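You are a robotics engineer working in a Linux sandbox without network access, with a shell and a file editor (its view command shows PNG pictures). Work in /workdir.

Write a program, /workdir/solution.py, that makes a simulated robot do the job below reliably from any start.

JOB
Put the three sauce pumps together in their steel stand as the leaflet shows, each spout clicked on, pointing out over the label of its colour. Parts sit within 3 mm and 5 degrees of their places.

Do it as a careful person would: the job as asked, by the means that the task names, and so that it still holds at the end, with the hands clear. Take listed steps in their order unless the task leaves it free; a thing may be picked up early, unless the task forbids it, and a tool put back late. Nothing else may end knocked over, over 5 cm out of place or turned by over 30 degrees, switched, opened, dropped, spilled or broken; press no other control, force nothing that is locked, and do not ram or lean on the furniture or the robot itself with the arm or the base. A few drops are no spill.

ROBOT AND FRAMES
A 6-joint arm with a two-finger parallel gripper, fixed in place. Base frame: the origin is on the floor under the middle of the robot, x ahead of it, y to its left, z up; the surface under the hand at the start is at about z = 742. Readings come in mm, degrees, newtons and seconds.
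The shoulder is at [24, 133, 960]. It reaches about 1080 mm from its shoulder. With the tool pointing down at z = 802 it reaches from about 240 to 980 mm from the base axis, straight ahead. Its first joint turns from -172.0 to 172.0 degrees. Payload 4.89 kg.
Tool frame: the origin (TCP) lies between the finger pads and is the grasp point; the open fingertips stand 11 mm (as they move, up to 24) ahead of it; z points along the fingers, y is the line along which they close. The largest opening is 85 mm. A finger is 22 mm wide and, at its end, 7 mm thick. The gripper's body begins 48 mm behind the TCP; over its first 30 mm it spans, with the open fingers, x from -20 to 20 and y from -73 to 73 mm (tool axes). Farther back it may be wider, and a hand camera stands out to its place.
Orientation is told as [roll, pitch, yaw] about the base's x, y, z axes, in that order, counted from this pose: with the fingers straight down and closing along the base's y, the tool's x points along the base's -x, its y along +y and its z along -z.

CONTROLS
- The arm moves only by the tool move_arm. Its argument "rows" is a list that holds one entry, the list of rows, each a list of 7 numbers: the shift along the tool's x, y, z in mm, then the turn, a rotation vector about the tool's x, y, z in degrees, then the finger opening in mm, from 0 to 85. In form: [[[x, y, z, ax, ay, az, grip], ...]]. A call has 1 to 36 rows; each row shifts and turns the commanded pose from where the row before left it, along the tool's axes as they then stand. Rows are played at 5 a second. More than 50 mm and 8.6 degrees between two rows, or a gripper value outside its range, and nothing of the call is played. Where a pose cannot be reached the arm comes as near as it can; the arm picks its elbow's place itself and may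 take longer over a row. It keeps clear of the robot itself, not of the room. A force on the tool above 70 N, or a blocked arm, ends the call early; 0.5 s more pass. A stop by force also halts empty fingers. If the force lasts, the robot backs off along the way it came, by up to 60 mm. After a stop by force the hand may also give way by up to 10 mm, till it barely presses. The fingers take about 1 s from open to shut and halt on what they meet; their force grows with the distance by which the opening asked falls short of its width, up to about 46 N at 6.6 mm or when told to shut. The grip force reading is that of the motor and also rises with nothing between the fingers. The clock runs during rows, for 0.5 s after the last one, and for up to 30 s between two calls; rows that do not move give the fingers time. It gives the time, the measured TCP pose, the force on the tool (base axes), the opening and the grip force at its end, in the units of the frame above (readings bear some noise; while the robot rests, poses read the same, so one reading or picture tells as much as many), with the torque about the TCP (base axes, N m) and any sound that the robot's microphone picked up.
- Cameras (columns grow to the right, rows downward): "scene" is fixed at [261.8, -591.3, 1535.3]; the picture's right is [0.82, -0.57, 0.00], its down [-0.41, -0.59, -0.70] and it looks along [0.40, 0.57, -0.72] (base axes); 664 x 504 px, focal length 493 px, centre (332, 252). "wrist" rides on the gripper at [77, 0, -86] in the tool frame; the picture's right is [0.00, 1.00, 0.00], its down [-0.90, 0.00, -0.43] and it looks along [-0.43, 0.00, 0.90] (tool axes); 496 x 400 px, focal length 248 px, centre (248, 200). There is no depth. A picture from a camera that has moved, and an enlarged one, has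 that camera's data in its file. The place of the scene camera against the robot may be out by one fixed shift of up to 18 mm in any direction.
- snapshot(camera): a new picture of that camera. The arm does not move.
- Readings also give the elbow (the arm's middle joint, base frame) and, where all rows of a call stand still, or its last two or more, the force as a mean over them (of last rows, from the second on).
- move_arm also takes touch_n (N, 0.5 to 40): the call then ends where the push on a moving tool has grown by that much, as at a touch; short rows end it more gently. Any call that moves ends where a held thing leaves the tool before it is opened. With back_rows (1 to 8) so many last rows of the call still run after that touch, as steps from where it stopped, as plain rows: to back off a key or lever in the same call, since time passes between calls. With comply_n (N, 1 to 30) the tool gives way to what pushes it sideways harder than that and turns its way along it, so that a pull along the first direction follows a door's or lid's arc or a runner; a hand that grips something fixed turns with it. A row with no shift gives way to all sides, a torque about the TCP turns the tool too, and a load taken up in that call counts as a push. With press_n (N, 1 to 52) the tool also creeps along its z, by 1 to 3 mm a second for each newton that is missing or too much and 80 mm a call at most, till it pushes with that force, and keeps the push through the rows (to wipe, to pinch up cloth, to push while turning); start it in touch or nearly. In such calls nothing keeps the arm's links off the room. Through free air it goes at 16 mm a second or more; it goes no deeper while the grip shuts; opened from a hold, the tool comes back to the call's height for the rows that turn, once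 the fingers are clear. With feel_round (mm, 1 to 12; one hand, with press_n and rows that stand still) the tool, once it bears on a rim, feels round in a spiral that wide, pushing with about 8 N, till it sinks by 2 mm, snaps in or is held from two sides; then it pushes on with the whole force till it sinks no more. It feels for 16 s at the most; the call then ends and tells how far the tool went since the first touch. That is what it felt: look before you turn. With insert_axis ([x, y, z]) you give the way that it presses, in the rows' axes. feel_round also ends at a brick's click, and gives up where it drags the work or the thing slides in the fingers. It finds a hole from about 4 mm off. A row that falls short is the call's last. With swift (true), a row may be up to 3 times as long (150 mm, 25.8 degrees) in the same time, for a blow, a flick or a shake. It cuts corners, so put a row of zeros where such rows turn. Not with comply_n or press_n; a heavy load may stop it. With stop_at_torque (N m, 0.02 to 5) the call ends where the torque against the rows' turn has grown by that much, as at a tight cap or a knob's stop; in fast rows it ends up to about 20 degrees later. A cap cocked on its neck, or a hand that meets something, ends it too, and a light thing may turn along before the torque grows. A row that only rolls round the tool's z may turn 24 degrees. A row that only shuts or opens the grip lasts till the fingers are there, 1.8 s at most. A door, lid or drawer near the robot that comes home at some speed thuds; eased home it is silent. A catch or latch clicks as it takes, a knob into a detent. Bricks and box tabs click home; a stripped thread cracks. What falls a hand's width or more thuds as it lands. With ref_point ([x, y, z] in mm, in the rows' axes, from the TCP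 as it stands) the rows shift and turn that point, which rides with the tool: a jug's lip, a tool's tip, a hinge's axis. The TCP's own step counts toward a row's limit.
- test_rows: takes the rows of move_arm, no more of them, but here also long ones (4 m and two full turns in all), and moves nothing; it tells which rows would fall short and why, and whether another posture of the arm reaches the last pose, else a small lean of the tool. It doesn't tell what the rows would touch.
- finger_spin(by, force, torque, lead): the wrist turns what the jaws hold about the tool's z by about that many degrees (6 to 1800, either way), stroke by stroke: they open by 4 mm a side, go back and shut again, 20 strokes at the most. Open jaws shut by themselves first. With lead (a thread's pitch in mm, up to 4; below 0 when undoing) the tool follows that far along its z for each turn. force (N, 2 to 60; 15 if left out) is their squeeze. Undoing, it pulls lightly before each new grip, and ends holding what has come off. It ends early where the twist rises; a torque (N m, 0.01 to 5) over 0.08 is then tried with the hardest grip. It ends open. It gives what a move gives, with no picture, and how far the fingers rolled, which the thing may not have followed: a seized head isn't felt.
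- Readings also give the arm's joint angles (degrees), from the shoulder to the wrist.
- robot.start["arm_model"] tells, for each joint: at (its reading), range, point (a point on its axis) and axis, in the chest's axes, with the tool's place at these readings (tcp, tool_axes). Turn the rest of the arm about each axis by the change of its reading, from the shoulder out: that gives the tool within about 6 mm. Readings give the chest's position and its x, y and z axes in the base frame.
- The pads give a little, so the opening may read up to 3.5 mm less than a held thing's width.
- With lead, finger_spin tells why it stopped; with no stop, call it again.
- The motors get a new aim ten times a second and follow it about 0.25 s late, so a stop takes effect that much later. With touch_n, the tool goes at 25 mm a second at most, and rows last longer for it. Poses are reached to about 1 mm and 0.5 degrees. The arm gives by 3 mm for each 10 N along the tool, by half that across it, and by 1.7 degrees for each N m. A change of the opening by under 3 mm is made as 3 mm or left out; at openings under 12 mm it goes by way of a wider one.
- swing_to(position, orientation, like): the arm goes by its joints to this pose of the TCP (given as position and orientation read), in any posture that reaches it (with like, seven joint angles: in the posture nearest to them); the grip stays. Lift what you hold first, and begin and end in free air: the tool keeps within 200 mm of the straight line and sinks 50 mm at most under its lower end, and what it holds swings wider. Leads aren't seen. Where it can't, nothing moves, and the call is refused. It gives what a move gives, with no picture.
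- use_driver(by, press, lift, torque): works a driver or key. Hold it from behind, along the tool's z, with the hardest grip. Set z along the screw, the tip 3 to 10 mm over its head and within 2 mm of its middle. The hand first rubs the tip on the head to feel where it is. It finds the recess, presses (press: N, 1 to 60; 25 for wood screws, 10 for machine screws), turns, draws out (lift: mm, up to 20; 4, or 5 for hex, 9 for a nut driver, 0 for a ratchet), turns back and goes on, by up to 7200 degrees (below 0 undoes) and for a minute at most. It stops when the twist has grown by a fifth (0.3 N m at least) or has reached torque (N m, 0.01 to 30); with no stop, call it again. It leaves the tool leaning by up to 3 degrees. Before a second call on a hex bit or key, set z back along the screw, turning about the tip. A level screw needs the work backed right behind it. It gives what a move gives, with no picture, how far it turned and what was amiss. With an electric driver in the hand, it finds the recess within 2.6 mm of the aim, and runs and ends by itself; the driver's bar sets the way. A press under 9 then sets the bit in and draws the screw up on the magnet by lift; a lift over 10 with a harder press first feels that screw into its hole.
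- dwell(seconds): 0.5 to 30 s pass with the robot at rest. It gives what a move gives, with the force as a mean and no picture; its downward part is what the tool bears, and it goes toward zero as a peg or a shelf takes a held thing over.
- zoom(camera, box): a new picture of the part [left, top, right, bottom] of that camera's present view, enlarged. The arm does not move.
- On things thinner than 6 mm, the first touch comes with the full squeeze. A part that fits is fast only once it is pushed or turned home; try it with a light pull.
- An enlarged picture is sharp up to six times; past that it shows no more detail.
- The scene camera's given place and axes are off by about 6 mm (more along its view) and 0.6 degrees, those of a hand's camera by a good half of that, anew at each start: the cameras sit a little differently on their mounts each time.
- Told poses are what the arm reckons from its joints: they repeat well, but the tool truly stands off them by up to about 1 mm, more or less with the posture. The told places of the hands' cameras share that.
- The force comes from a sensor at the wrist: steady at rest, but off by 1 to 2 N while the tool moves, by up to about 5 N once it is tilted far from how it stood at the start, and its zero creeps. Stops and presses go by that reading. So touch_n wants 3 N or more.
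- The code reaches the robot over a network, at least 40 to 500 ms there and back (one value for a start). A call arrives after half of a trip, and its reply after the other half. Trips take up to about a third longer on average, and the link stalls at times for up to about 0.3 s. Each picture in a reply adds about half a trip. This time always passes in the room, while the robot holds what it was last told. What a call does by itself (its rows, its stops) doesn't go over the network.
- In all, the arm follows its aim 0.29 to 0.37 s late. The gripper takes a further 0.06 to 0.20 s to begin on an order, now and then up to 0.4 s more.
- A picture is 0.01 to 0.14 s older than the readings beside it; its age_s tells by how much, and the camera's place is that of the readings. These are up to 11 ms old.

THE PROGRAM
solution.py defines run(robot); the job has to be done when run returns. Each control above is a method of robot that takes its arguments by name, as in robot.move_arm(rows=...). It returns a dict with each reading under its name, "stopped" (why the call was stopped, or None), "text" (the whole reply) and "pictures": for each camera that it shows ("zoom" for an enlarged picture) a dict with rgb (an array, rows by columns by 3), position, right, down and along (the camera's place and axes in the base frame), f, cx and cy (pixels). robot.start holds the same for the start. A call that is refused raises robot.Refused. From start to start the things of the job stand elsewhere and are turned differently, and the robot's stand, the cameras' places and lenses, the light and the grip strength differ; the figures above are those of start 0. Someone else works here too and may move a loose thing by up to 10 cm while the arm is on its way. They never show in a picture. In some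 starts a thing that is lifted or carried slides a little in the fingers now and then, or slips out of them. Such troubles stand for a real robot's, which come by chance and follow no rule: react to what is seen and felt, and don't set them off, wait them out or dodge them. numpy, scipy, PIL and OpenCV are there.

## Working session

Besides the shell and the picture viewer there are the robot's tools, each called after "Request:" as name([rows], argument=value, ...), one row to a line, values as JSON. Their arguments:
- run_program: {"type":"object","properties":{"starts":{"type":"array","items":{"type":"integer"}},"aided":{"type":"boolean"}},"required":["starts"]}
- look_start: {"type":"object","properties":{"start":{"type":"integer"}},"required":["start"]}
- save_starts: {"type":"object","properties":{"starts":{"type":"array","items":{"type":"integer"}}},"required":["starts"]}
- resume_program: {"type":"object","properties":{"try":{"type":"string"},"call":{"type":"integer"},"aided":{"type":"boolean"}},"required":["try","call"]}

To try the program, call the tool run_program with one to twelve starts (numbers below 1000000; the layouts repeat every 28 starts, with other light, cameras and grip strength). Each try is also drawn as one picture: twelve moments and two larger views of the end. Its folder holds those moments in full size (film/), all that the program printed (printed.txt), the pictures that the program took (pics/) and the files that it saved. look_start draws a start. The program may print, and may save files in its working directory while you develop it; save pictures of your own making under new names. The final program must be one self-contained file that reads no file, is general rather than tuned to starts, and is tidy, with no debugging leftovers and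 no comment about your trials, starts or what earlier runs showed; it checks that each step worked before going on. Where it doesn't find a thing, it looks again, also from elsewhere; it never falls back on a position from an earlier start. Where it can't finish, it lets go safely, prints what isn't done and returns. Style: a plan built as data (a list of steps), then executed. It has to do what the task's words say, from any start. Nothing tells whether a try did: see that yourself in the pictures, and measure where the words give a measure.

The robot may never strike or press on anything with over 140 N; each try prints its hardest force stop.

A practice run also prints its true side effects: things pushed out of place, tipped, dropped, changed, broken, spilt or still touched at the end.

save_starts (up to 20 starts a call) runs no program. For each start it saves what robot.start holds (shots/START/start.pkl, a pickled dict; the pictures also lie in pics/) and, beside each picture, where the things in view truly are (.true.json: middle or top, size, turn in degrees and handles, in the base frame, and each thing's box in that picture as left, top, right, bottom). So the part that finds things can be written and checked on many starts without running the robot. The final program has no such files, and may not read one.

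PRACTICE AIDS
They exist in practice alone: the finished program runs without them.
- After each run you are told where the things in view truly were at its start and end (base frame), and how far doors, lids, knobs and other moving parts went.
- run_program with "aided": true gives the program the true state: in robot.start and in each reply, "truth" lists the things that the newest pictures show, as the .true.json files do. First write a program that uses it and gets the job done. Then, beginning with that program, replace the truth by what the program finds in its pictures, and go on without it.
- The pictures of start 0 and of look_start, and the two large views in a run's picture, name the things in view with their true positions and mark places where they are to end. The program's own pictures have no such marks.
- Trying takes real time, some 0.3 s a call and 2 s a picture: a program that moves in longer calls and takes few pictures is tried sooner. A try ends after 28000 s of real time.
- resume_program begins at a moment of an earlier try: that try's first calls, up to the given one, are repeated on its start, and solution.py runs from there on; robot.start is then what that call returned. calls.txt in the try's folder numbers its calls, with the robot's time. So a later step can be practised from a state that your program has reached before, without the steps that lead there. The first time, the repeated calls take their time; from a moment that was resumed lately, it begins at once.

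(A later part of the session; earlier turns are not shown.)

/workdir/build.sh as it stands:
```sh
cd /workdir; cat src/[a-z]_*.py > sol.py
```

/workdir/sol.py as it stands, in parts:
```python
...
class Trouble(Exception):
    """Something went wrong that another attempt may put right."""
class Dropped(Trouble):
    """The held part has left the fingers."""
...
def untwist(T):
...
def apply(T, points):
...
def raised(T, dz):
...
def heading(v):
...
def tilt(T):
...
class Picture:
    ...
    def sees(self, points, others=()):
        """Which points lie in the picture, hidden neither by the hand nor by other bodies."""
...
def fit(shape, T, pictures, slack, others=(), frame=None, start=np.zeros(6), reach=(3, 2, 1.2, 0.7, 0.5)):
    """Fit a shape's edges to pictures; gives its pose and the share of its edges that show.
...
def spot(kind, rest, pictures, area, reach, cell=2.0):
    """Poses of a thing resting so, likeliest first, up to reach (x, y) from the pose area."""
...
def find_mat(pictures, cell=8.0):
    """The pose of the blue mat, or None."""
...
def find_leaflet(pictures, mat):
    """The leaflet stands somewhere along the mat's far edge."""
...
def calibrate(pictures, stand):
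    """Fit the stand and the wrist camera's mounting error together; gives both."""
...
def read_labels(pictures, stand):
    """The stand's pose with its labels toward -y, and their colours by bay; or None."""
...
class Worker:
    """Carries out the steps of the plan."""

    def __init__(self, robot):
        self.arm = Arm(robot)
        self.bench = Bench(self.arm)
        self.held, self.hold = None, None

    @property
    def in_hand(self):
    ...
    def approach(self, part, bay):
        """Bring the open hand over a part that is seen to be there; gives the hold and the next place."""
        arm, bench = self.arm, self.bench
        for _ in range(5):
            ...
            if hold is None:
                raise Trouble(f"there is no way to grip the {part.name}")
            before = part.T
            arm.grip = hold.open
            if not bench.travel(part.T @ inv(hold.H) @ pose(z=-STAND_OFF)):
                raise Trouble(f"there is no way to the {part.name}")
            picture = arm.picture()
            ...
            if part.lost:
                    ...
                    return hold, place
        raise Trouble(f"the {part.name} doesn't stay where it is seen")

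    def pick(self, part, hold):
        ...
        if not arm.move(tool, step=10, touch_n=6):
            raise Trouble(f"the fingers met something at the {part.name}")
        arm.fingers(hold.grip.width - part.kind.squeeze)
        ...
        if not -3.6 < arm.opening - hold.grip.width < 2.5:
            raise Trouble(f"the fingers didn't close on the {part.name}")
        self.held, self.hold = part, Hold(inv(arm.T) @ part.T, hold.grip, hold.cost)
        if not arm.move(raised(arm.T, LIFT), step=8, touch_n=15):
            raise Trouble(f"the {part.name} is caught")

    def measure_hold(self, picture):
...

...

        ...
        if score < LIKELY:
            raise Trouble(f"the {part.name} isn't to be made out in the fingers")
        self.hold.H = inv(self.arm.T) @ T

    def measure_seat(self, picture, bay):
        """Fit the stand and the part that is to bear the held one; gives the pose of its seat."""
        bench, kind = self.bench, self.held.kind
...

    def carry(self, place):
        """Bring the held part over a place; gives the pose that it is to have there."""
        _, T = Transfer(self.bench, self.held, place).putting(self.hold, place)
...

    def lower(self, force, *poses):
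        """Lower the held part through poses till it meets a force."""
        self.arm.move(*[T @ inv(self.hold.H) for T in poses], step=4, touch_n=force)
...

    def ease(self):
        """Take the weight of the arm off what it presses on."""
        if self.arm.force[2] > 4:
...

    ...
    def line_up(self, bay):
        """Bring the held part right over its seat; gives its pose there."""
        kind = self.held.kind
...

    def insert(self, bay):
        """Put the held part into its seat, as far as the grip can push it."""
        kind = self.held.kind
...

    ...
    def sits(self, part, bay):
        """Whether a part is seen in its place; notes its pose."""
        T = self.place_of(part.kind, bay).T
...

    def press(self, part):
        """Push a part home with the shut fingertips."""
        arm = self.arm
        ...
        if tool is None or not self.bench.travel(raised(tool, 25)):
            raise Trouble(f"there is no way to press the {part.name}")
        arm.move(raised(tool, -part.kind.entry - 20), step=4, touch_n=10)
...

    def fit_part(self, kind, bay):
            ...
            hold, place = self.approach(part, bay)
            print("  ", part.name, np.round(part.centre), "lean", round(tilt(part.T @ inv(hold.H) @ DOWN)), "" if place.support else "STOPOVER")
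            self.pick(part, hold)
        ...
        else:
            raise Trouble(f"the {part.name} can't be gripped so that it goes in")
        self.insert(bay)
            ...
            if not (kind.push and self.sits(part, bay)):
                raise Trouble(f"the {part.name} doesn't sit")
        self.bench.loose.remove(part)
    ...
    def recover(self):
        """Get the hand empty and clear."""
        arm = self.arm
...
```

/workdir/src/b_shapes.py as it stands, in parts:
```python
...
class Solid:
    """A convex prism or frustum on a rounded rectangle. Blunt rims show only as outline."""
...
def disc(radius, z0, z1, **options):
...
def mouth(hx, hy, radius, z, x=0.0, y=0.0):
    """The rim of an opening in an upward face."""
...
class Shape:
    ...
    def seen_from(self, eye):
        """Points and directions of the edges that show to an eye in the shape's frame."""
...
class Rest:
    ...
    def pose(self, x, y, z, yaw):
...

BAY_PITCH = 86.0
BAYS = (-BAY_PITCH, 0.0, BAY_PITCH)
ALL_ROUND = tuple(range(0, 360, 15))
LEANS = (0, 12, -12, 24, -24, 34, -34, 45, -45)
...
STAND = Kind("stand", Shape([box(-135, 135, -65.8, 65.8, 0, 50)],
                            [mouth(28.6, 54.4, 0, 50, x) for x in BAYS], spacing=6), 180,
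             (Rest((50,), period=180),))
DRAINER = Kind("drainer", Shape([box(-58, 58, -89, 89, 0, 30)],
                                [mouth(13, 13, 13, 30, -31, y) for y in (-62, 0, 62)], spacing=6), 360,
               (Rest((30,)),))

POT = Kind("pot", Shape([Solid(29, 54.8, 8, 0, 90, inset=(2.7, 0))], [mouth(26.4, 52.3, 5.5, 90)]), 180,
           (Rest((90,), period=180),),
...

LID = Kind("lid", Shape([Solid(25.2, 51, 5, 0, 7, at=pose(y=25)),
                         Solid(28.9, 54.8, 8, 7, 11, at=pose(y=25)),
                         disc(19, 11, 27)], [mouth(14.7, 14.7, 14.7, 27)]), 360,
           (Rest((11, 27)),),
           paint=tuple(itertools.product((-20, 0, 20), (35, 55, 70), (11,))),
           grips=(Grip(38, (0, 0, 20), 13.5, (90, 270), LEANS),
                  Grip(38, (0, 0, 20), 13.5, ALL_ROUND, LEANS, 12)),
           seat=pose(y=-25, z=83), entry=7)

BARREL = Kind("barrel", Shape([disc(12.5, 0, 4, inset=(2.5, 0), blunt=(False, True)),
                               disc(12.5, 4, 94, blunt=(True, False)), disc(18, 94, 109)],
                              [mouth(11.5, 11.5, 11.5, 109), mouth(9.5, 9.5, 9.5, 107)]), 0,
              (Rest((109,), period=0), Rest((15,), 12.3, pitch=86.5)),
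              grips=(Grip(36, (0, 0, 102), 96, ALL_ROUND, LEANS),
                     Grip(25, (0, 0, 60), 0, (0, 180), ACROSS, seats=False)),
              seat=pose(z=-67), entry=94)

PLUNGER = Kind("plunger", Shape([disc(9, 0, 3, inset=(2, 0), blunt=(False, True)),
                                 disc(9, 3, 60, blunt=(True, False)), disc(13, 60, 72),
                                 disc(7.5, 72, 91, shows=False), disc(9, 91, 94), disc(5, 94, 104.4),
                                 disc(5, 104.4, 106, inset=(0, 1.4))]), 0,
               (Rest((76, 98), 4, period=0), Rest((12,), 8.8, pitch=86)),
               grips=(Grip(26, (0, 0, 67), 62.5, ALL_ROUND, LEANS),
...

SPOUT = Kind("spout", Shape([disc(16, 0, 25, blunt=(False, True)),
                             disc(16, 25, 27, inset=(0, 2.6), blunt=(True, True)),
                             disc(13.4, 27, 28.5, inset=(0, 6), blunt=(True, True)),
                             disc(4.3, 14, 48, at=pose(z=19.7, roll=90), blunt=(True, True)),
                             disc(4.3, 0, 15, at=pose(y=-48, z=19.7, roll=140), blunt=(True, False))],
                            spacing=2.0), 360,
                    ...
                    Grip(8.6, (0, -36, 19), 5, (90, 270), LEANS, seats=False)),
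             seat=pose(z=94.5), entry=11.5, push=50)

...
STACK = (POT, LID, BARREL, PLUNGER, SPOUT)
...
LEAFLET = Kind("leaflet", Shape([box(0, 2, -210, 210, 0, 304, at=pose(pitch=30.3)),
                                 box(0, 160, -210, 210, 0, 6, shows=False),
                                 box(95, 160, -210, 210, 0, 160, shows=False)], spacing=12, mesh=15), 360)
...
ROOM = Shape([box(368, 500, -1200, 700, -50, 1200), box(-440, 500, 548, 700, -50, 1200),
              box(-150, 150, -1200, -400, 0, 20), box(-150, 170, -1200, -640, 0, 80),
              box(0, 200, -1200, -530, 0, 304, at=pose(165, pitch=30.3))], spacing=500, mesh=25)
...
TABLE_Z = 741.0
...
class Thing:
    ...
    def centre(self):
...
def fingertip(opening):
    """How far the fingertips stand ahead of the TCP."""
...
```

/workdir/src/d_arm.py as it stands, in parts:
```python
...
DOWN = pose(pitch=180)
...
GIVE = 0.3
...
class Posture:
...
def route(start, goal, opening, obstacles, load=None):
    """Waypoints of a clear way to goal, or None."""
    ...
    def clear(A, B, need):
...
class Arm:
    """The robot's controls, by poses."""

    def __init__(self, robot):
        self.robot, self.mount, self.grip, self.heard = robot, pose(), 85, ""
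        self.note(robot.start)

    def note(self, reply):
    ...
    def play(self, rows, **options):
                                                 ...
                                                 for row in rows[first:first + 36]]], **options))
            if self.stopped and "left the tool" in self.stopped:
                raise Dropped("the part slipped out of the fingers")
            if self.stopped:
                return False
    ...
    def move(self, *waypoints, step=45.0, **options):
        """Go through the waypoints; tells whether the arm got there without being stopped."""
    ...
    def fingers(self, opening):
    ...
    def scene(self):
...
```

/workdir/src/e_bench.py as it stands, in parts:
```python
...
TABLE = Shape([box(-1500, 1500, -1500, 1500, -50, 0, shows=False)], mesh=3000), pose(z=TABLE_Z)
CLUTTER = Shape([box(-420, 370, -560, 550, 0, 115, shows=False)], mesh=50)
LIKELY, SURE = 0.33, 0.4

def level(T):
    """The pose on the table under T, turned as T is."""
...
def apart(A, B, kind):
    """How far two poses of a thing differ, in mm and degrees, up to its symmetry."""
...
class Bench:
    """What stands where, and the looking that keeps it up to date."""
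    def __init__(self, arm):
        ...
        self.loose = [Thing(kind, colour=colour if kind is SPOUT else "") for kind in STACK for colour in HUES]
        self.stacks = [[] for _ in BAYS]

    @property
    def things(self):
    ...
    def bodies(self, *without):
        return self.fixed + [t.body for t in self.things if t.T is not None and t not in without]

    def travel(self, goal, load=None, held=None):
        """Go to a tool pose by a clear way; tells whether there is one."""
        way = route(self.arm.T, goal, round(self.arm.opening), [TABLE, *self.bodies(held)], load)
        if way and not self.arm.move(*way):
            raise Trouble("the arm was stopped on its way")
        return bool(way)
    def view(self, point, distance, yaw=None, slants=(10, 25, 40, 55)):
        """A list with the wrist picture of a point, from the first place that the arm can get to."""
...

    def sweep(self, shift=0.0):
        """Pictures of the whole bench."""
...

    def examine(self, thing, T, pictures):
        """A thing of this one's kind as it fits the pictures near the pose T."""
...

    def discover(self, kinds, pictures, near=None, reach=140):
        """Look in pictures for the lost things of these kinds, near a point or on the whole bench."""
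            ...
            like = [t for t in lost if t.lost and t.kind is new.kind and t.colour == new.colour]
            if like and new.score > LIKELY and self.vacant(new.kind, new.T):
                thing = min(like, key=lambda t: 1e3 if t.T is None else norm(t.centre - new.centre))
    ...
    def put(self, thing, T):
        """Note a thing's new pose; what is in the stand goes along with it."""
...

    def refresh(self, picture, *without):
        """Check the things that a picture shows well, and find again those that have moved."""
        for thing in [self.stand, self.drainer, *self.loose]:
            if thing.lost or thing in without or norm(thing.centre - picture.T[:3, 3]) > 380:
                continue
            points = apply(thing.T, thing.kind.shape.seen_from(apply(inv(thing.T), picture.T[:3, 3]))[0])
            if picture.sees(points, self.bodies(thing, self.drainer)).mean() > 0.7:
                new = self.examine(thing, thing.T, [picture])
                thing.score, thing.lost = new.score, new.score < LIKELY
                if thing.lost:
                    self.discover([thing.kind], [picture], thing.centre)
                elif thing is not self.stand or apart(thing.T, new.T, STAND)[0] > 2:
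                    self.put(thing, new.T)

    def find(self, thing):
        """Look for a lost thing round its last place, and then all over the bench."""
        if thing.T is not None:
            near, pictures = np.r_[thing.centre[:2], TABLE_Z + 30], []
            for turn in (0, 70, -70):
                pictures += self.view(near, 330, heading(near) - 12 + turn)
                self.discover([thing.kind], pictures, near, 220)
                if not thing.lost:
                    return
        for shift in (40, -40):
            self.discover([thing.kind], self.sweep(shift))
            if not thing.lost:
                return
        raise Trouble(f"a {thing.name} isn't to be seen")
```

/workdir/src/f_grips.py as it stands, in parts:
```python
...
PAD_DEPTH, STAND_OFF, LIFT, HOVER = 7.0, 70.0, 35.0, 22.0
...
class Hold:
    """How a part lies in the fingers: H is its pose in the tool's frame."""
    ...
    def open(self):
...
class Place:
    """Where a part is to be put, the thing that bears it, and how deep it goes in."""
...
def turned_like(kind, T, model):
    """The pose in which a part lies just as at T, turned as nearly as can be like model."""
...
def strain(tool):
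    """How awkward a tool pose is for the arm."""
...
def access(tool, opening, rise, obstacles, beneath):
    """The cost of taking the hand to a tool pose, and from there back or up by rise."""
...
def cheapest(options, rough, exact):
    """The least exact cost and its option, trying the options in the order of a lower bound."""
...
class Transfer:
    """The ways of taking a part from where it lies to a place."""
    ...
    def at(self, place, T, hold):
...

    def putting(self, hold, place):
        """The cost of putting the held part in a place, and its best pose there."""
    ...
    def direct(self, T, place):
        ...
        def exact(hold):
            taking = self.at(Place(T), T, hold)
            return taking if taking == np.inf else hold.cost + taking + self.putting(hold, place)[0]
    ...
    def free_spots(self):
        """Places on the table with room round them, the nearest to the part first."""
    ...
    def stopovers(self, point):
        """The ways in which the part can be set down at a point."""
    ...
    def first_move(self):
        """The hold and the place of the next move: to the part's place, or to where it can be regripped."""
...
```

```bash
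cd /workdir; cp -r src tmp/src_016; python - <<'E'
def sub(f,pairs):
    s=open('src/'+f).read()
    for a,b in pairs:
        assert s.count(a)==1,(f,a,s.count(a))
        s=s.replace(a,b)
    open('src/'+f,'w').write(s)
sub('b_shapes.py',[
("BAY_PITCH = 86.0\nBAYS = (-BAY_PITCH, 0.0, BAY_PITCH)\n","BAYS = (-86.1, 0.0, 86.1)\nCOLLAR_OFFSET = 22.2\n"),
("mouth(28.6, 54.4, 0, 50, x)","mouth(29, 55, 0, 50, x)"),
("Solid(29, 54.8, 8, 0, 90, inset=(2.7, 0))], [mouth(26.4, 52.3, 5.5, 90)]","Solid(29, 54.8, 7.2, 0, 90, inset=(3.7, 0))], [mouth(26.4, 52.3, 5.5, 90)]"),
("Solid(25.2, 51, 5, 0, 7, at=pose(y=25))","Solid(25.2, 51, 5, 0, 6.8, at=pose(y=COLLAR_OFFSET))"),
("Solid(28.9, 54.8, 8, 7, 11, at=pose(y=25))","Solid(28.9, 54.8, 7.6, 6.8, 10.9, at=pose(y=COLLAR_OFFSET))"),
("disc(19, 11, 27)], [mouth(14.7, 14.7, 14.7, 27)]","disc(19, 10.9, 27)], [mouth(14.5, 14.5, 14.5, 27)]"),
("(35, 55, 70), (11,)","(32, 50, 66), (11,)"),
("seat=pose(y=-25, z=83)","seat=pose(y=-COLLAR_OFFSET, z=83)"),
("inset=(2.5, 0), blunt=(False, True)),\n                               disc(12.5, 4, 94, blunt=(True, False)), disc(18, 94, 109)]","inset=(3.2, 0), blunt=(False, True)),\n                               disc(12.5, 4, 94.7, blunt=(True, False)), disc(18, 94.7, 109)]"),
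("mouth(11.5, 11.5, 11.5, 109)","mouth(11.3, 11.3, 11.3, 109)"),
("(0, 0, 102), 96,","(0, 0, 102), 96.7,"),
("seat=pose(z=-67), entry=94)","seat=pose(z=-67.7), entry=95)"),
("disc(16, 0, 25, blunt=(False, True)),\n                             disc(16, 25, 27, inset=(0, 2.6), blunt=(True, True)),\n                             disc(13.4, 27, 28.5,","disc(16, 0, 24.6, blunt=(False, True)),\n                             disc(16, 24.6, 26.8, inset=(0, 1.3), blunt=(True, True)),\n                             disc(14.7, 26.8, 28.5,"),
("seat=pose(z=94.5), entry=11.5","seat=pose(z=93.7), entry=12.3"),
])
sub('d_arm.py',[
('''    """The robot's controls, by poses."""

    def __init__(self, robot):
        self.robot, self.mount, self.grip, self.heard = robot, pose(), 85, ""
        self.note(robot.start)
''','''    """The robot's controls, by poses. held is the part in the fingers, hold how it lies there."""

    def __init__(self, robot):
        self.robot, self.mount, self.grip, self.heard = robot, pose(), 85, ""
        self.held, self.hold = None, None
        self.note(robot.start)

    @property
    def in_hand(self):
        return self.T @ self.hold.H
'''),
('''            if self.stopped and "left the tool" in self.stopped:
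                raise Dropped("the part slipped out of the fingers")
''','''            if self.held and self.opening < self.grip + 1.5:
                raise Dropped(f"the {self.held.name} slipped out of the fingers")
'''),
])
sub('e_bench.py',[
('''        return self.fixed + [t.body for t in self.things if t.T is not None and t not in without]

    def travel(self, goal, load=None, held=None):
        """Go to a tool pose by a clear way; tells whether there is one."""
        way = route(self.arm.T, goal, round(self.arm.opening), [TABLE, *self.bodies(held)], load)
        if way and not self.arm.move(*way):
''','''        """Everything that is known to stand about, but for some things and the held part."""
        return self.fixed + [t.body for t in self.things if t.T is not None and t not in (*without, self.arm.held)]

    def travel(self, goal):
        """Go to a tool pose by a clear way; tells whether there is one."""
        arm = self.arm
        load = (arm.held.kind.shape, arm.hold.H) if arm.held else None
        way = route(arm.T, goal, round(arm.opening), [TABLE, *self.bodies()], load)
        if way and not arm.move(*way):
'''),
])
s=open('src/e_bench.py').read()
a=s.index('    def sweep('); b=s.index('    def examine(')
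s=s[:a]+'''    def sweep(self):
        """Pictures of the whole bench, each time from other places."""
        shift, distance = next(self.sweeps)
        spots = [(-150, y) for y in (-300, -80, 140, 340)] + [(130, y) for y in (350, 140, -100, -330)]
        return [picture for x, y in spots
                for picture in self.view(apply(self.mat, [x + shift, y + shift, 0]), distance)]

    def find_room(self):
        """Find the mat, and with it the walls. All on the bench counts as an obstacle for now."""
        arm, pictures = self.arm, [self.arm.scene()]
        for turn in (-30, 60, -30):
            self.mat = find_mat(pictures)
            if self.mat is not None:
                self.fixed = [(ROOM, self.mat), *[(LEAFLET.shape, self.mat @ pose(174, y)) for y in (-160, 100)],
                              (CLUTTER, self.mat)]
                return
            arm.move(pose(z=30, yaw=turn) @ arm.T, touch_n=10)
            pictures += [arm.scene(), arm.picture()]
        raise Trouble("the mat isn't to be seen")

    def find_stand(self):
        """Find the stand and read its labels; the wrist camera is calibrated on it."""
        self.stand.lost, self.overview = True, self.sweep()
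        mat = find_mat(self.overview)
        self.mat = self.mat if mat is None else level(mat)
        self.fixed = [(ROOM, self.mat), (LEAFLET.shape, find_leaflet(self.overview, self.mat)), (CLUTTER, self.mat)]
        self.discover([STAND], self.overview, least=FAINT)
        if self.stand.lost:
            raise Trouble("the stand isn't to be seen")
        close = []
        for turn, slants in ((90, (38, 28)), (180, (12, 25)), (270, (38, 28)), (0, (12, 25))):
            close += self.view(self.stand.centre, 290, heading(self.stand.T[:, 0]) + turn, slants)
        mount, T = calibrate(close, self.stand.T)
        score = fit(STAND.shape, T, close, [0.1] * 6, reach=(1,))[1]
        print("   stand", round(self.stand.score, 2), round(score, 2), len(close))
        if len(close) < 2 or score < SURE:
            raise Trouble("the stand isn't to be made out")
        self.overview += close
        for picture in self.overview:
            picture.T = picture.told @ mount
        labels = read_labels(self.overview, T)
        if not labels:
            raise Trouble("the labels can't be read")
        self.arm.mount, (self.stand.T, self.labels) = mount, labels

    def find_parts(self):
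        """Find the loose parts; from then on the arm may come down among them."""
        for again in (False, True, True):
            if any(t.lost for t in self.things):
                pictures = self.sweep() if again else self.overview
                self.discover([DRAINER], pictures)
                self.discover(STACK, pictures)
                print("   parts", [(t.name, round(float(t.score), 2)) for t in self.things])
        self.fixed = self.fixed[:2]

'''+s[b:]
s=s.replace('''LIKELY, SURE = 0.33, 0.4''','''FAINT, LIKELY, SURE = 0.2, 0.33, 0.4''')
s=s.replace('''        self.stacks = [[] for _ in BAYS]
''','''        self.stacks = [[] for _ in BAYS]
        self.overview, self.sweeps = [], itertools.cycle([(0, 400), (45, 350), (-60, 380)])
''')
s=s.replace("near=None, reach=140):","near=None, reach=140, least=LIKELY):").replace("new.score > LIKELY and self.vacant","new.score > least and self.vacant")
a=s.index('    def refresh(')
s=s[:a]+'''    def refresh(self, picture, *without):
        """Check the things that a picture shows well; gives those that are gone from it."""
        gone = []
        for thing in [self.stand, self.drainer, *self.loose]:
            if thing.lost or thing in without or norm(thing.centre - picture.T[:3, 3]) > 380:
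                continue
            points = apply(thing.T, thing.kind.shape.seen_from(apply(inv(thing.T), picture.T[:3, 3]))[0])
            if picture.sees(points, self.bodies(thing, self.drainer)).mean() > 0.7:
                new = self.examine(thing, thing.T, [picture])
                if new.score < FAINT:
                    print("GONE", thing.name, round(new.score, 2))
                    thing.lost = True
                    gone.append(thing)
                elif new.score > SURE and (thing is not self.stand or apart(thing.T, new.T, STAND)[0] > 2):
                    self.put(thing, new.T)
        return gone

    def find_near(self, thing, pictures=()):
        """Look for a lost thing round its last place: in the pictures at hand, then from three sides."""
        near, pictures = np.r_[thing.centre[:2], TABLE_Z + 30], list(pictures)
        if pictures:
            self.discover([thing.kind], pictures, near)
        for turn in (0, 70, -70):
            if thing.lost:
                pictures += self.view(near, 330, heading(near) - 12 + turn)
                self.discover([thing.kind], pictures, near, 220)

    def find(self, thing):
        """Look for a lost thing round its last place, and then all over the bench."""
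        if thing.T is not None:
            self.find_near(thing)
        for _ in range(2):
            if thing.lost:
                self.discover([thing.kind], self.sweep())
        if thing.lost:
            raise Trouble(f"a {thing.name} isn't to be seen")
'''
open('src/e_bench.py','w').write(s)
E
cat > src/g_work.py <<'E'


# ---------------------------------------------------------------- handling parts

JIGGLES = ((0, -1, 8), (1, 0, -8), (0, 1, 15), (-1, 0, -15), (0, -1.5, 22), (0, 1.5, -22))


class Worker:
    """Carries out the steps of the plan."""

    def __init__(self, robot):
        self.arm = Arm(robot)
        self.bench = Bench(self.arm)
        self.chosen = {}

    def place_of(self, kind, bay):
        T = self.bench.stand.T @ pose(BAYS[bay])
        for below in STACK[:STACK.index(kind) + 1]:
            T = T @ below.seat
        return Place(T, [self.bench.stand, *self.bench.stacks[bay]][STACK.index(kind)], kind.entry)

    def choose(self, kind, bay):
        """The part that was begun with for this bay, else the one that is easiest to take there."""
        bench, place = self.bench, self.place_of(kind, bay)
        if (kind, bay) not in self.chosen:
            parts = [t for t in bench.loose if t.kind is kind and t.colour in ("", bench.labels[bay])]
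            self.chosen[kind, bay] = min(parts, key=lambda t: (
                t.lost, t.lost or Transfer(bench, t, place).first_move()[0]))
        if self.chosen[kind, bay].lost:
            bench.find(self.chosen[kind, bay])
        return self.chosen[kind, bay]

    def approach(self, part, bay):
        """Bring the open hand over a part that is seen to be there; gives the hold and the next place."""
        arm, bench = self.arm, self.bench
        for _ in range(5):
            _, hold, place = Transfer(bench, part, self.place_of(part.kind, bay)).first_move()
            if hold is None:
                raise Trouble(f"there is no way to grip the {part.name}")
            before, arm.grip = part.T, hold.open
            if not bench.travel(part.T @ inv(hold.H) @ pose(z=-STAND_OFF)):
                raise Trouble(f"there is no way to the {part.name}")
            picture = arm.picture()
            gone = bench.refresh(picture, part)
            new = bench.examine(part, part.T, [picture])
            print("   look", part.name, round(new.score, 2), np.round(untwist(inv(part.T) @ new.T), 1))
            if new.score > LIKELY:
                part.T = turned_like(part.kind, new.T, before)
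            else:
                print("MOVED", part.name, round(new.score, 2))
                part.lost = True
                gone.append(part)
            for thing in gone:
                bench.find_near(thing, [picture])
            if part.lost:
                bench.find(part)
            if not gone and max(apart(before, part.T, part.kind)) < 6:
                if Transfer(bench, part, place).taking(part.T, hold) < np.inf:
                    return hold, place
        raise Trouble(f"the {part.name} doesn't stay where it is seen")

    def pick(self, part, hold):
        """Put the fingers round a part, see that it is still there, grip it and lift it."""
        arm = self.arm
        tool = part.T @ inv(hold.H)
        arm.move(tool @ pose(z=-STAND_OFF + 5))
        if not arm.move(tool, step=10, touch_n=6):
            raise Trouble(f"the fingers met something at the {part.name}")
        seen = self.bench.examine(part, part.T, [arm.picture()])
        print("   round", round(seen.score, 2), np.round(untwist(inv(part.T) @ seen.T), 1), end="")
        if seen.score < FAINT or max(apart(part.T, seen.T, part.kind)) > 5:
            part.lost = True
            raise Trouble(f"the {part.name} isn't between the fingers")
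        arm.fingers(hold.grip.width - part.kind.squeeze)
        print("   grip", arm.opening, np.round(untwist(inv(tool) @ arm.T), 1), arm.force)
        if not -3.6 < arm.opening - hold.grip.width < 2.5:
            raise Trouble(f"the fingers didn't close on the {part.name}")
        arm.held, arm.hold = part, Hold(inv(arm.T) @ part.T, hold.grip, hold.cost)
        if not arm.move(raised(arm.T, LIFT), step=8, touch_n=15):
            raise Trouble(f"the {part.name} is caught")

    def measure_hold(self, picture):
        """Find in a picture how the held part lies in the fingers."""
        arm, part = self.arm, self.arm.held
        pads = arm.T @ pose(z=fingertip(arm.opening) - PAD_DEPTH)

        def attempt(slide, swing):
            return fit(part.kind.shape, arm.in_hand, [picture], [3, 1, 3, 1, 5, 2], self.bench.bodies(), pads,
                       start=[0, 0, slide, 0, swing, 0])

        T, score = attempt(0, 0)
        if score < 0.6:
            T, score = max([(T, score)] + [attempt(slide, swing) for slide in (0, 5, 10)
                                           for swing in (-16, -8, -4, 0, 4, 8, 16)], key=lambda f: f[1])
        change = untwist(inv(pads) @ T @ inv(arm.in_hand) @ pads)
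        print("SLID " + part.name if abs(change).max() > 2.8 else "   hand", round(score, 2), np.round(change, 1))
        if score < LIKELY:
            raise Trouble(f"the {part.name} isn't to be made out in the fingers")
        arm.hold.H = inv(arm.T) @ T

    def measure_seat(self, picture, bay):
        """Fit the stand and the part that is to bear the held one; gives the pose of its seat."""
        arm, bench, kind = self.arm, self.bench, self.arm.held.kind
        for thing in [bench.stand] + bench.stacks[bay][-1:]:
            others = [(kind.shape, arm.in_hand), *bench.bodies(thing)]
            T, score = fit(thing.kind.shape, thing.T, [picture], [2, 2, 0.02, 0.01, 0.01, 0.3], others,
                           reach=(2.5, 1.8, 1.2, 0.7, 0.5))
            print("   support", thing.name, round(score, 2), np.round(untwist(inv(thing.T) @ T), 1)[[0, 1, 5]], end=";")
            if score > LIKELY:
                bench.put(thing, T)
            elif thing is bench.stand:
                print("\nSTAND GONE", score)
                thing.lost = True
                bench.find(thing)
                break
        place = self.place_of(kind, bay)
        if bench.stacks[bay]:
            place.T[:2, 3] = (place.support.T @ kind.seat)[:2, 3]
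        return turned_like(kind, place.T, arm.in_hand)

    def carry(self, place):
        """Bring the held part over a place; gives the pose that it is to have there."""
        arm = self.arm
        _, T = Transfer(self.bench, arm.held, place).putting(arm.hold, place)
        if T is None or not self.bench.travel(raised(T, place.entry + HOVER) @ inv(arm.hold.H)):
            raise Trouble(f"there is no way to the place of the {arm.held.name}")
        return T

    def lower(self, force, *poses):
        """Lower the held part through poses till it meets a force."""
        self.arm.move(*[T @ inv(self.arm.hold.H) for T in poses], step=4, touch_n=force)
        self.ease()

    def ease(self):
        """Take the weight of the arm off what it presses on."""
        if self.arm.force[2] > 4:
            self.arm.move(raised(self.arm.T, GIVE * self.arm.force[2]))

    def close_up(self, *points):
        return self.arm.picture(np.vstack([apply(self.arm.in_hand, self.arm.held.kind.shape.corners), *points]))

    def line_up(self, bay):
        """Bring the held part right over its seat; gives its pose there."""
        arm, kind = self.arm, self.arm.held.kind
        T = self.carry(self.place_of(kind, bay))
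        for _ in range(4):
            picture = self.close_up(apply(T, mouth(45, 45, 0, kind.entry)))
            self.measure_hold(picture)
            T = self.measure_seat(picture, bay)
            hover = raised(T, kind.entry + HOVER)
            off = max(apart(hover, arm.in_hand, kind))
            print(" off", round(off, 1))
            if off > 10:
                T = self.carry(self.place_of(kind, bay))
                continue
            arm.move(hover @ inv(arm.hold.H))
            if off < 3:
                return T
        raise Trouble(f"the {arm.held.name} can't be lined up")

    def insert(self, bay):
        """Put the held part into its seat, as far as the grip can push it."""
        arm, kind = self.arm, self.arm.held.kind
        for _ in range(3):
            T = self.line_up(bay)
            arm.heard = ""
            self.lower(8, raised(T, -5))
            short = (arm.in_hand - T)[2, 3]
            print("   lower", round(short, 1), arm.force, np.round((arm.in_hand - T)[:2, 3], 1))
            if kind.push and short < kind.entry - 3:
                self.lower(30, raised(T, -9))
                print("   push", round((arm.in_hand - T)[2, 3], 1), arm.force, arm.heard)
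                return
            for x, y, spin in JIGGLES:
                if short < 2.5 or short > kind.entry - 4:
                    break
                aside = T @ pose(x, y, yaw=spin * (kind.period == 0))
                arm.move(raised(aside, short + 2.5) @ inv(arm.hold.H))
                self.lower(8, raised(aside, short - 6), raised(T @ pose(yaw=spin * (kind.period == 0)), -5))
                short = (arm.in_hand - T)[2, 3]
                print("JIGGLE", kind.name, round(short, 1))
            if short < 2.5:
                return
            print("SHORT", kind.name, round(short, 1))
            arm.move(raised(arm.T, kind.entry + HOVER - short), step=10)
        raise Trouble(f"the {arm.held.name} doesn't go in")

    def set_down(self, place):
        T = self.carry(place)
        self.measure_hold(self.close_up())
        self.arm.move(raised(T, HOVER) @ inv(self.arm.hold.H))
        self.lower(5, raised(T, -6))

    def release(self):
        arm = self.arm
        arm.held.T, arm.held = arm.in_hand, None
        arm.fingers(arm.hold.open)
        arm.move(arm.T @ pose(z=-STAND_OFF), step=15)

    def sits(self, part, bay):
        """Whether a part is seen in its place; notes its pose."""
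        place = turned_like(part.kind, self.place_of(part.kind, bay).T, part.T)
        pictures = [self.arm.picture(apply(place, part.kind.shape.corners))]
        for second in (False, True):
            if second:
                pictures += self.bench.view(part.centre, 200, slants=(45, 30))
            starts = [part.T] + [raised(place, z) for z in np.arange(0, part.kind.entry + 5, 5) if second]
            T, score = max((fit(part.kind.shape, T, pictures, [2, 2, 3, 1, 1, 2], self.bench.bodies(part))
                            for T in starts), key=lambda f: f[1])
            shift, turn = apart(place, T, part.kind)
            print("   sits", round(score, 2), np.round(untwist(inv(place) @ T), 1))
            part.lost = score < LIKELY
            part.T = part.T if part.lost else T
            if not part.lost and shift < 2.8 and turn < 4:
                part.T = pose(*(T - place)[:2, 3]) @ place
                return True
            print("NOT SITTING", part.name, round(score, 2), np.round(untwist(inv(place) @ T), 1))
        return False

    def press(self, part):
        """Push a part home with the shut fingertips."""
        arm = self.arm
        top = apply(part.T, [0, 0, part.kind.shape.high[2]])
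        tools = [pose(*top, yaw=yaw) @ DOWN @ pose(z=-fingertip(0)) for yaw in ALL_ROUND]
        _, tool = cheapest(tools, strain, lambda T: access(T, 0, LIFT, self.bench.bodies(part), [TABLE]))
        arm.fingers(0)
        if tool is None or not self.bench.travel(raised(tool, 25)):
            raise Trouble(f"there is no way to press the {part.name}")
        arm.move(raised(tool, -15), step=4, touch_n=8)
        print("   touch", np.round(untwist(inv(tool) @ arm.T), 1), arm.force, arm.heard)
        arm.play([np.zeros(6)] * 8, press_n=part.kind.push)
        print("   press", np.round(untwist(inv(tool) @ arm.T), 1)[:3], arm.force, arm.heard)
        self.ease()
        arm.move(raised(tool, 50), step=15)

    def fit_part(self, kind, bay):
        """Put a part of this kind in its place in a bay."""
        part = self.choose(kind, bay)
        for _ in range(4):
            hold, place = self.approach(part, bay)
            print("  ", part.name, np.round(part.centre), "lean", round(tilt(part.T @ inv(hold.H) @ DOWN)), "" if place.support else "STOPOVER")
            self.pick(part, hold)
            if place.support:
                break
            self.set_down(place)
            self.release()
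        else:
            raise Trouble(f"the {part.name} can't be gripped so that it goes in")
        self.insert(bay)
        self.release()
        for _ in range(2):
            if kind is SPOUT and "snap" not in self.arm.heard:
                self.press(part)
        if kind is SPOUT and "snap" not in self.arm.heard:
            raise Trouble(f"the {part.name} doesn't click")
        if not self.sits(part, bay):
            if kind is PLUNGER and not part.lost:
                self.press(part)
            if not (kind is PLUNGER and self.sits(part, bay)):
                raise Trouble(f"the {part.name} doesn't sit")
        self.bench.loose.remove(part)
        self.bench.stacks[bay].append(part)

    def put_aside(self):
        """Set the held part down on a free spot."""
        arm = self.arm
        arm.held.T = arm.in_hand
        transfer = Transfer(self.bench, arm.held, None)
        for point in transfer.free_spots():
            cost, place = cheapest(transfer.stopovers(point), lambda p: strain(p.T @ inv(arm.hold.H)),
                                   lambda p: transfer.putting(arm.hold, p)[0])
            if place and self.bench.travel(raised(place.T, 2 * HOVER) @ inv(arm.hold.H)):
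                break
        self.lower(5, raised(arm.in_hand, TABLE_Z - arm.in_hand[2, 3] - 20))
        self.release()

    def recover(self):
        """Get the hand empty and clear."""
        arm = self.arm
        try:
            if arm.held:
                arm.play([np.zeros(6)])
                self.put_aside()
                return
        except Trouble:
            if arm.opening < arm.grip + 1.5:
                arm.held.T, arm.held.lost, arm.held = arm.in_hand, True, None
                return
            self.lower(5, raised(arm.in_hand, TABLE_Z - arm.in_hand[2, 3] - 20))
            self.release()
            return
        if arm.opening > arm.grip + 1.5:
            arm.fingers(arm.opening + 12)
        arm.move(arm.T @ pose(z=-STAND_OFF), step=15)


# ---------------------------------------------------------------- the plan

def run(robot):
    worker = Worker(robot)
    b = worker.bench
    steps = [(b.find_room,), (b.find_stand,), (b.find_parts,)] + [(worker.fit_part, kind, bay) for kind in STACK for bay in range(3)]
    for action, *arguments in steps:
        for _ in range(4):
            try:
                action(*arguments)
                break
            except Trouble as trouble:
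                print("TROUBLE", trouble, (worker.arm.stopped or "")[:50], np.round(worker.arm.T[:3, 3]))
                worker.recover()
        else:
            return
    print("DONE")
E
python - <<'E'
s=open('/workdir/src/f_grips.py').read()
s=s.replace('''    def putting(self, hold, place):''','''    def taking(self, T, hold):
        """The cost of taking the part from the pose T, which may be on its seat."""
        seated = norm((T - self.place.T)[:2, 3]) < 10
        return self.at(Place(T, self.place.support, self.place.entry) if seated else Place(T), T, hold)

    def putting(self, hold, place):''')
s=s.replace("taking = self.at(Place(T), T, hold)","taking = self.taking(T, hold)")
open('/workdir/src/f_grips.py','w').write(s)
E
sh build.sh; python -c "import sol"; cat t7.py | head -40
```

```text
from t6 import *
import json,pickle
M=pickle.load(open('tmp/mats.pkl','rb')); M[13]=pose(620,-37,741); 
def from_truth(t):
    k=NAMES[t['name'].split()[-1]]; c=np.array(t['centre'],float)
    if k is BARREL and t['tilt']>45:
        T=k.rests[1].pose(0,0,TABLE_Z,heading(c)+10)
    else: T=pose(0,0,t['foot_top_z'][0],yaw=t['yaw'])
    off={LID:[0,25,0],SPOUT:[0,-22.5,0]}.get(k,k.shape.centre)
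    T[:2,3]+=c[:2]-apply(T,off)[:2]
    return k,T
class FakeArm:
    T=pose(450,0,1050)@DOWN; opening=85
    def move(s,*w,**k): s.T=w[-1]; return True
def world(s):
    d=pickle.load(open(f'shots/{s}/start.pkl','rb')); p=Picture(d['pictures']['scene'])
    b=Bench(FakeArm()); b.mat=level(M[13] if s==13 else find_mat([p]))
    b.fixed=[(ROOM,b.mat),(LEAFLET.shape,find_leaflet([p],b.mat))]
    for t in json.load(open(f'shots/{s}/pics/000_scene.true.json'))['things']:
        if t['name'].split()[-1] not in NAMES: continue
        k,T=from_truth(t); th=[x for x in b.things if x.kind is k and x.lost][0]; th.T=T; th.lost=False
    pl=[x for x in b.loose if x.kind is PLUNGER and not x.lost]
    if len(pl)==3: b.drainer.T=pose(*np.mean([x.T[:2,3] for x in pl],0),741,yaw=heading(pl[0].T[:,0]))@pose(-31); b.drainer.lost=False
    return b
if __name__=='__main__':
  print([len(holds(k)) for k in STACK])
  for s in map(int,sys.argv[1:]):
    b=world(s); t0=time.time(); o=[]
    for kind in STACK:
      for bay in range(3):
        sup=b.stacks[bay][-1] if b.stacks[bay] else b.stand
        T=(sup.T if b.stacks[bay] else sup.T@pose(BAYS[bay]))@kind.seat
        place=Place(T,sup,kind.entry)
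        c=[x for x in b.loose if x.kind is kind and not x.lost]
        if not c: o.append('unseen'); b.stacks[bay].append(Thing(kind,T,lost=False)); continue
        if kind is SPOUT: c=c[:1]
        part=c[0]
        for _ in range(3):
            tr=Transfer(b,part,place); cost,hold,dest=tr.first_move()
            if not hold: o.append(f'NONE {kind.name} {part.centre.round()}'); break
```

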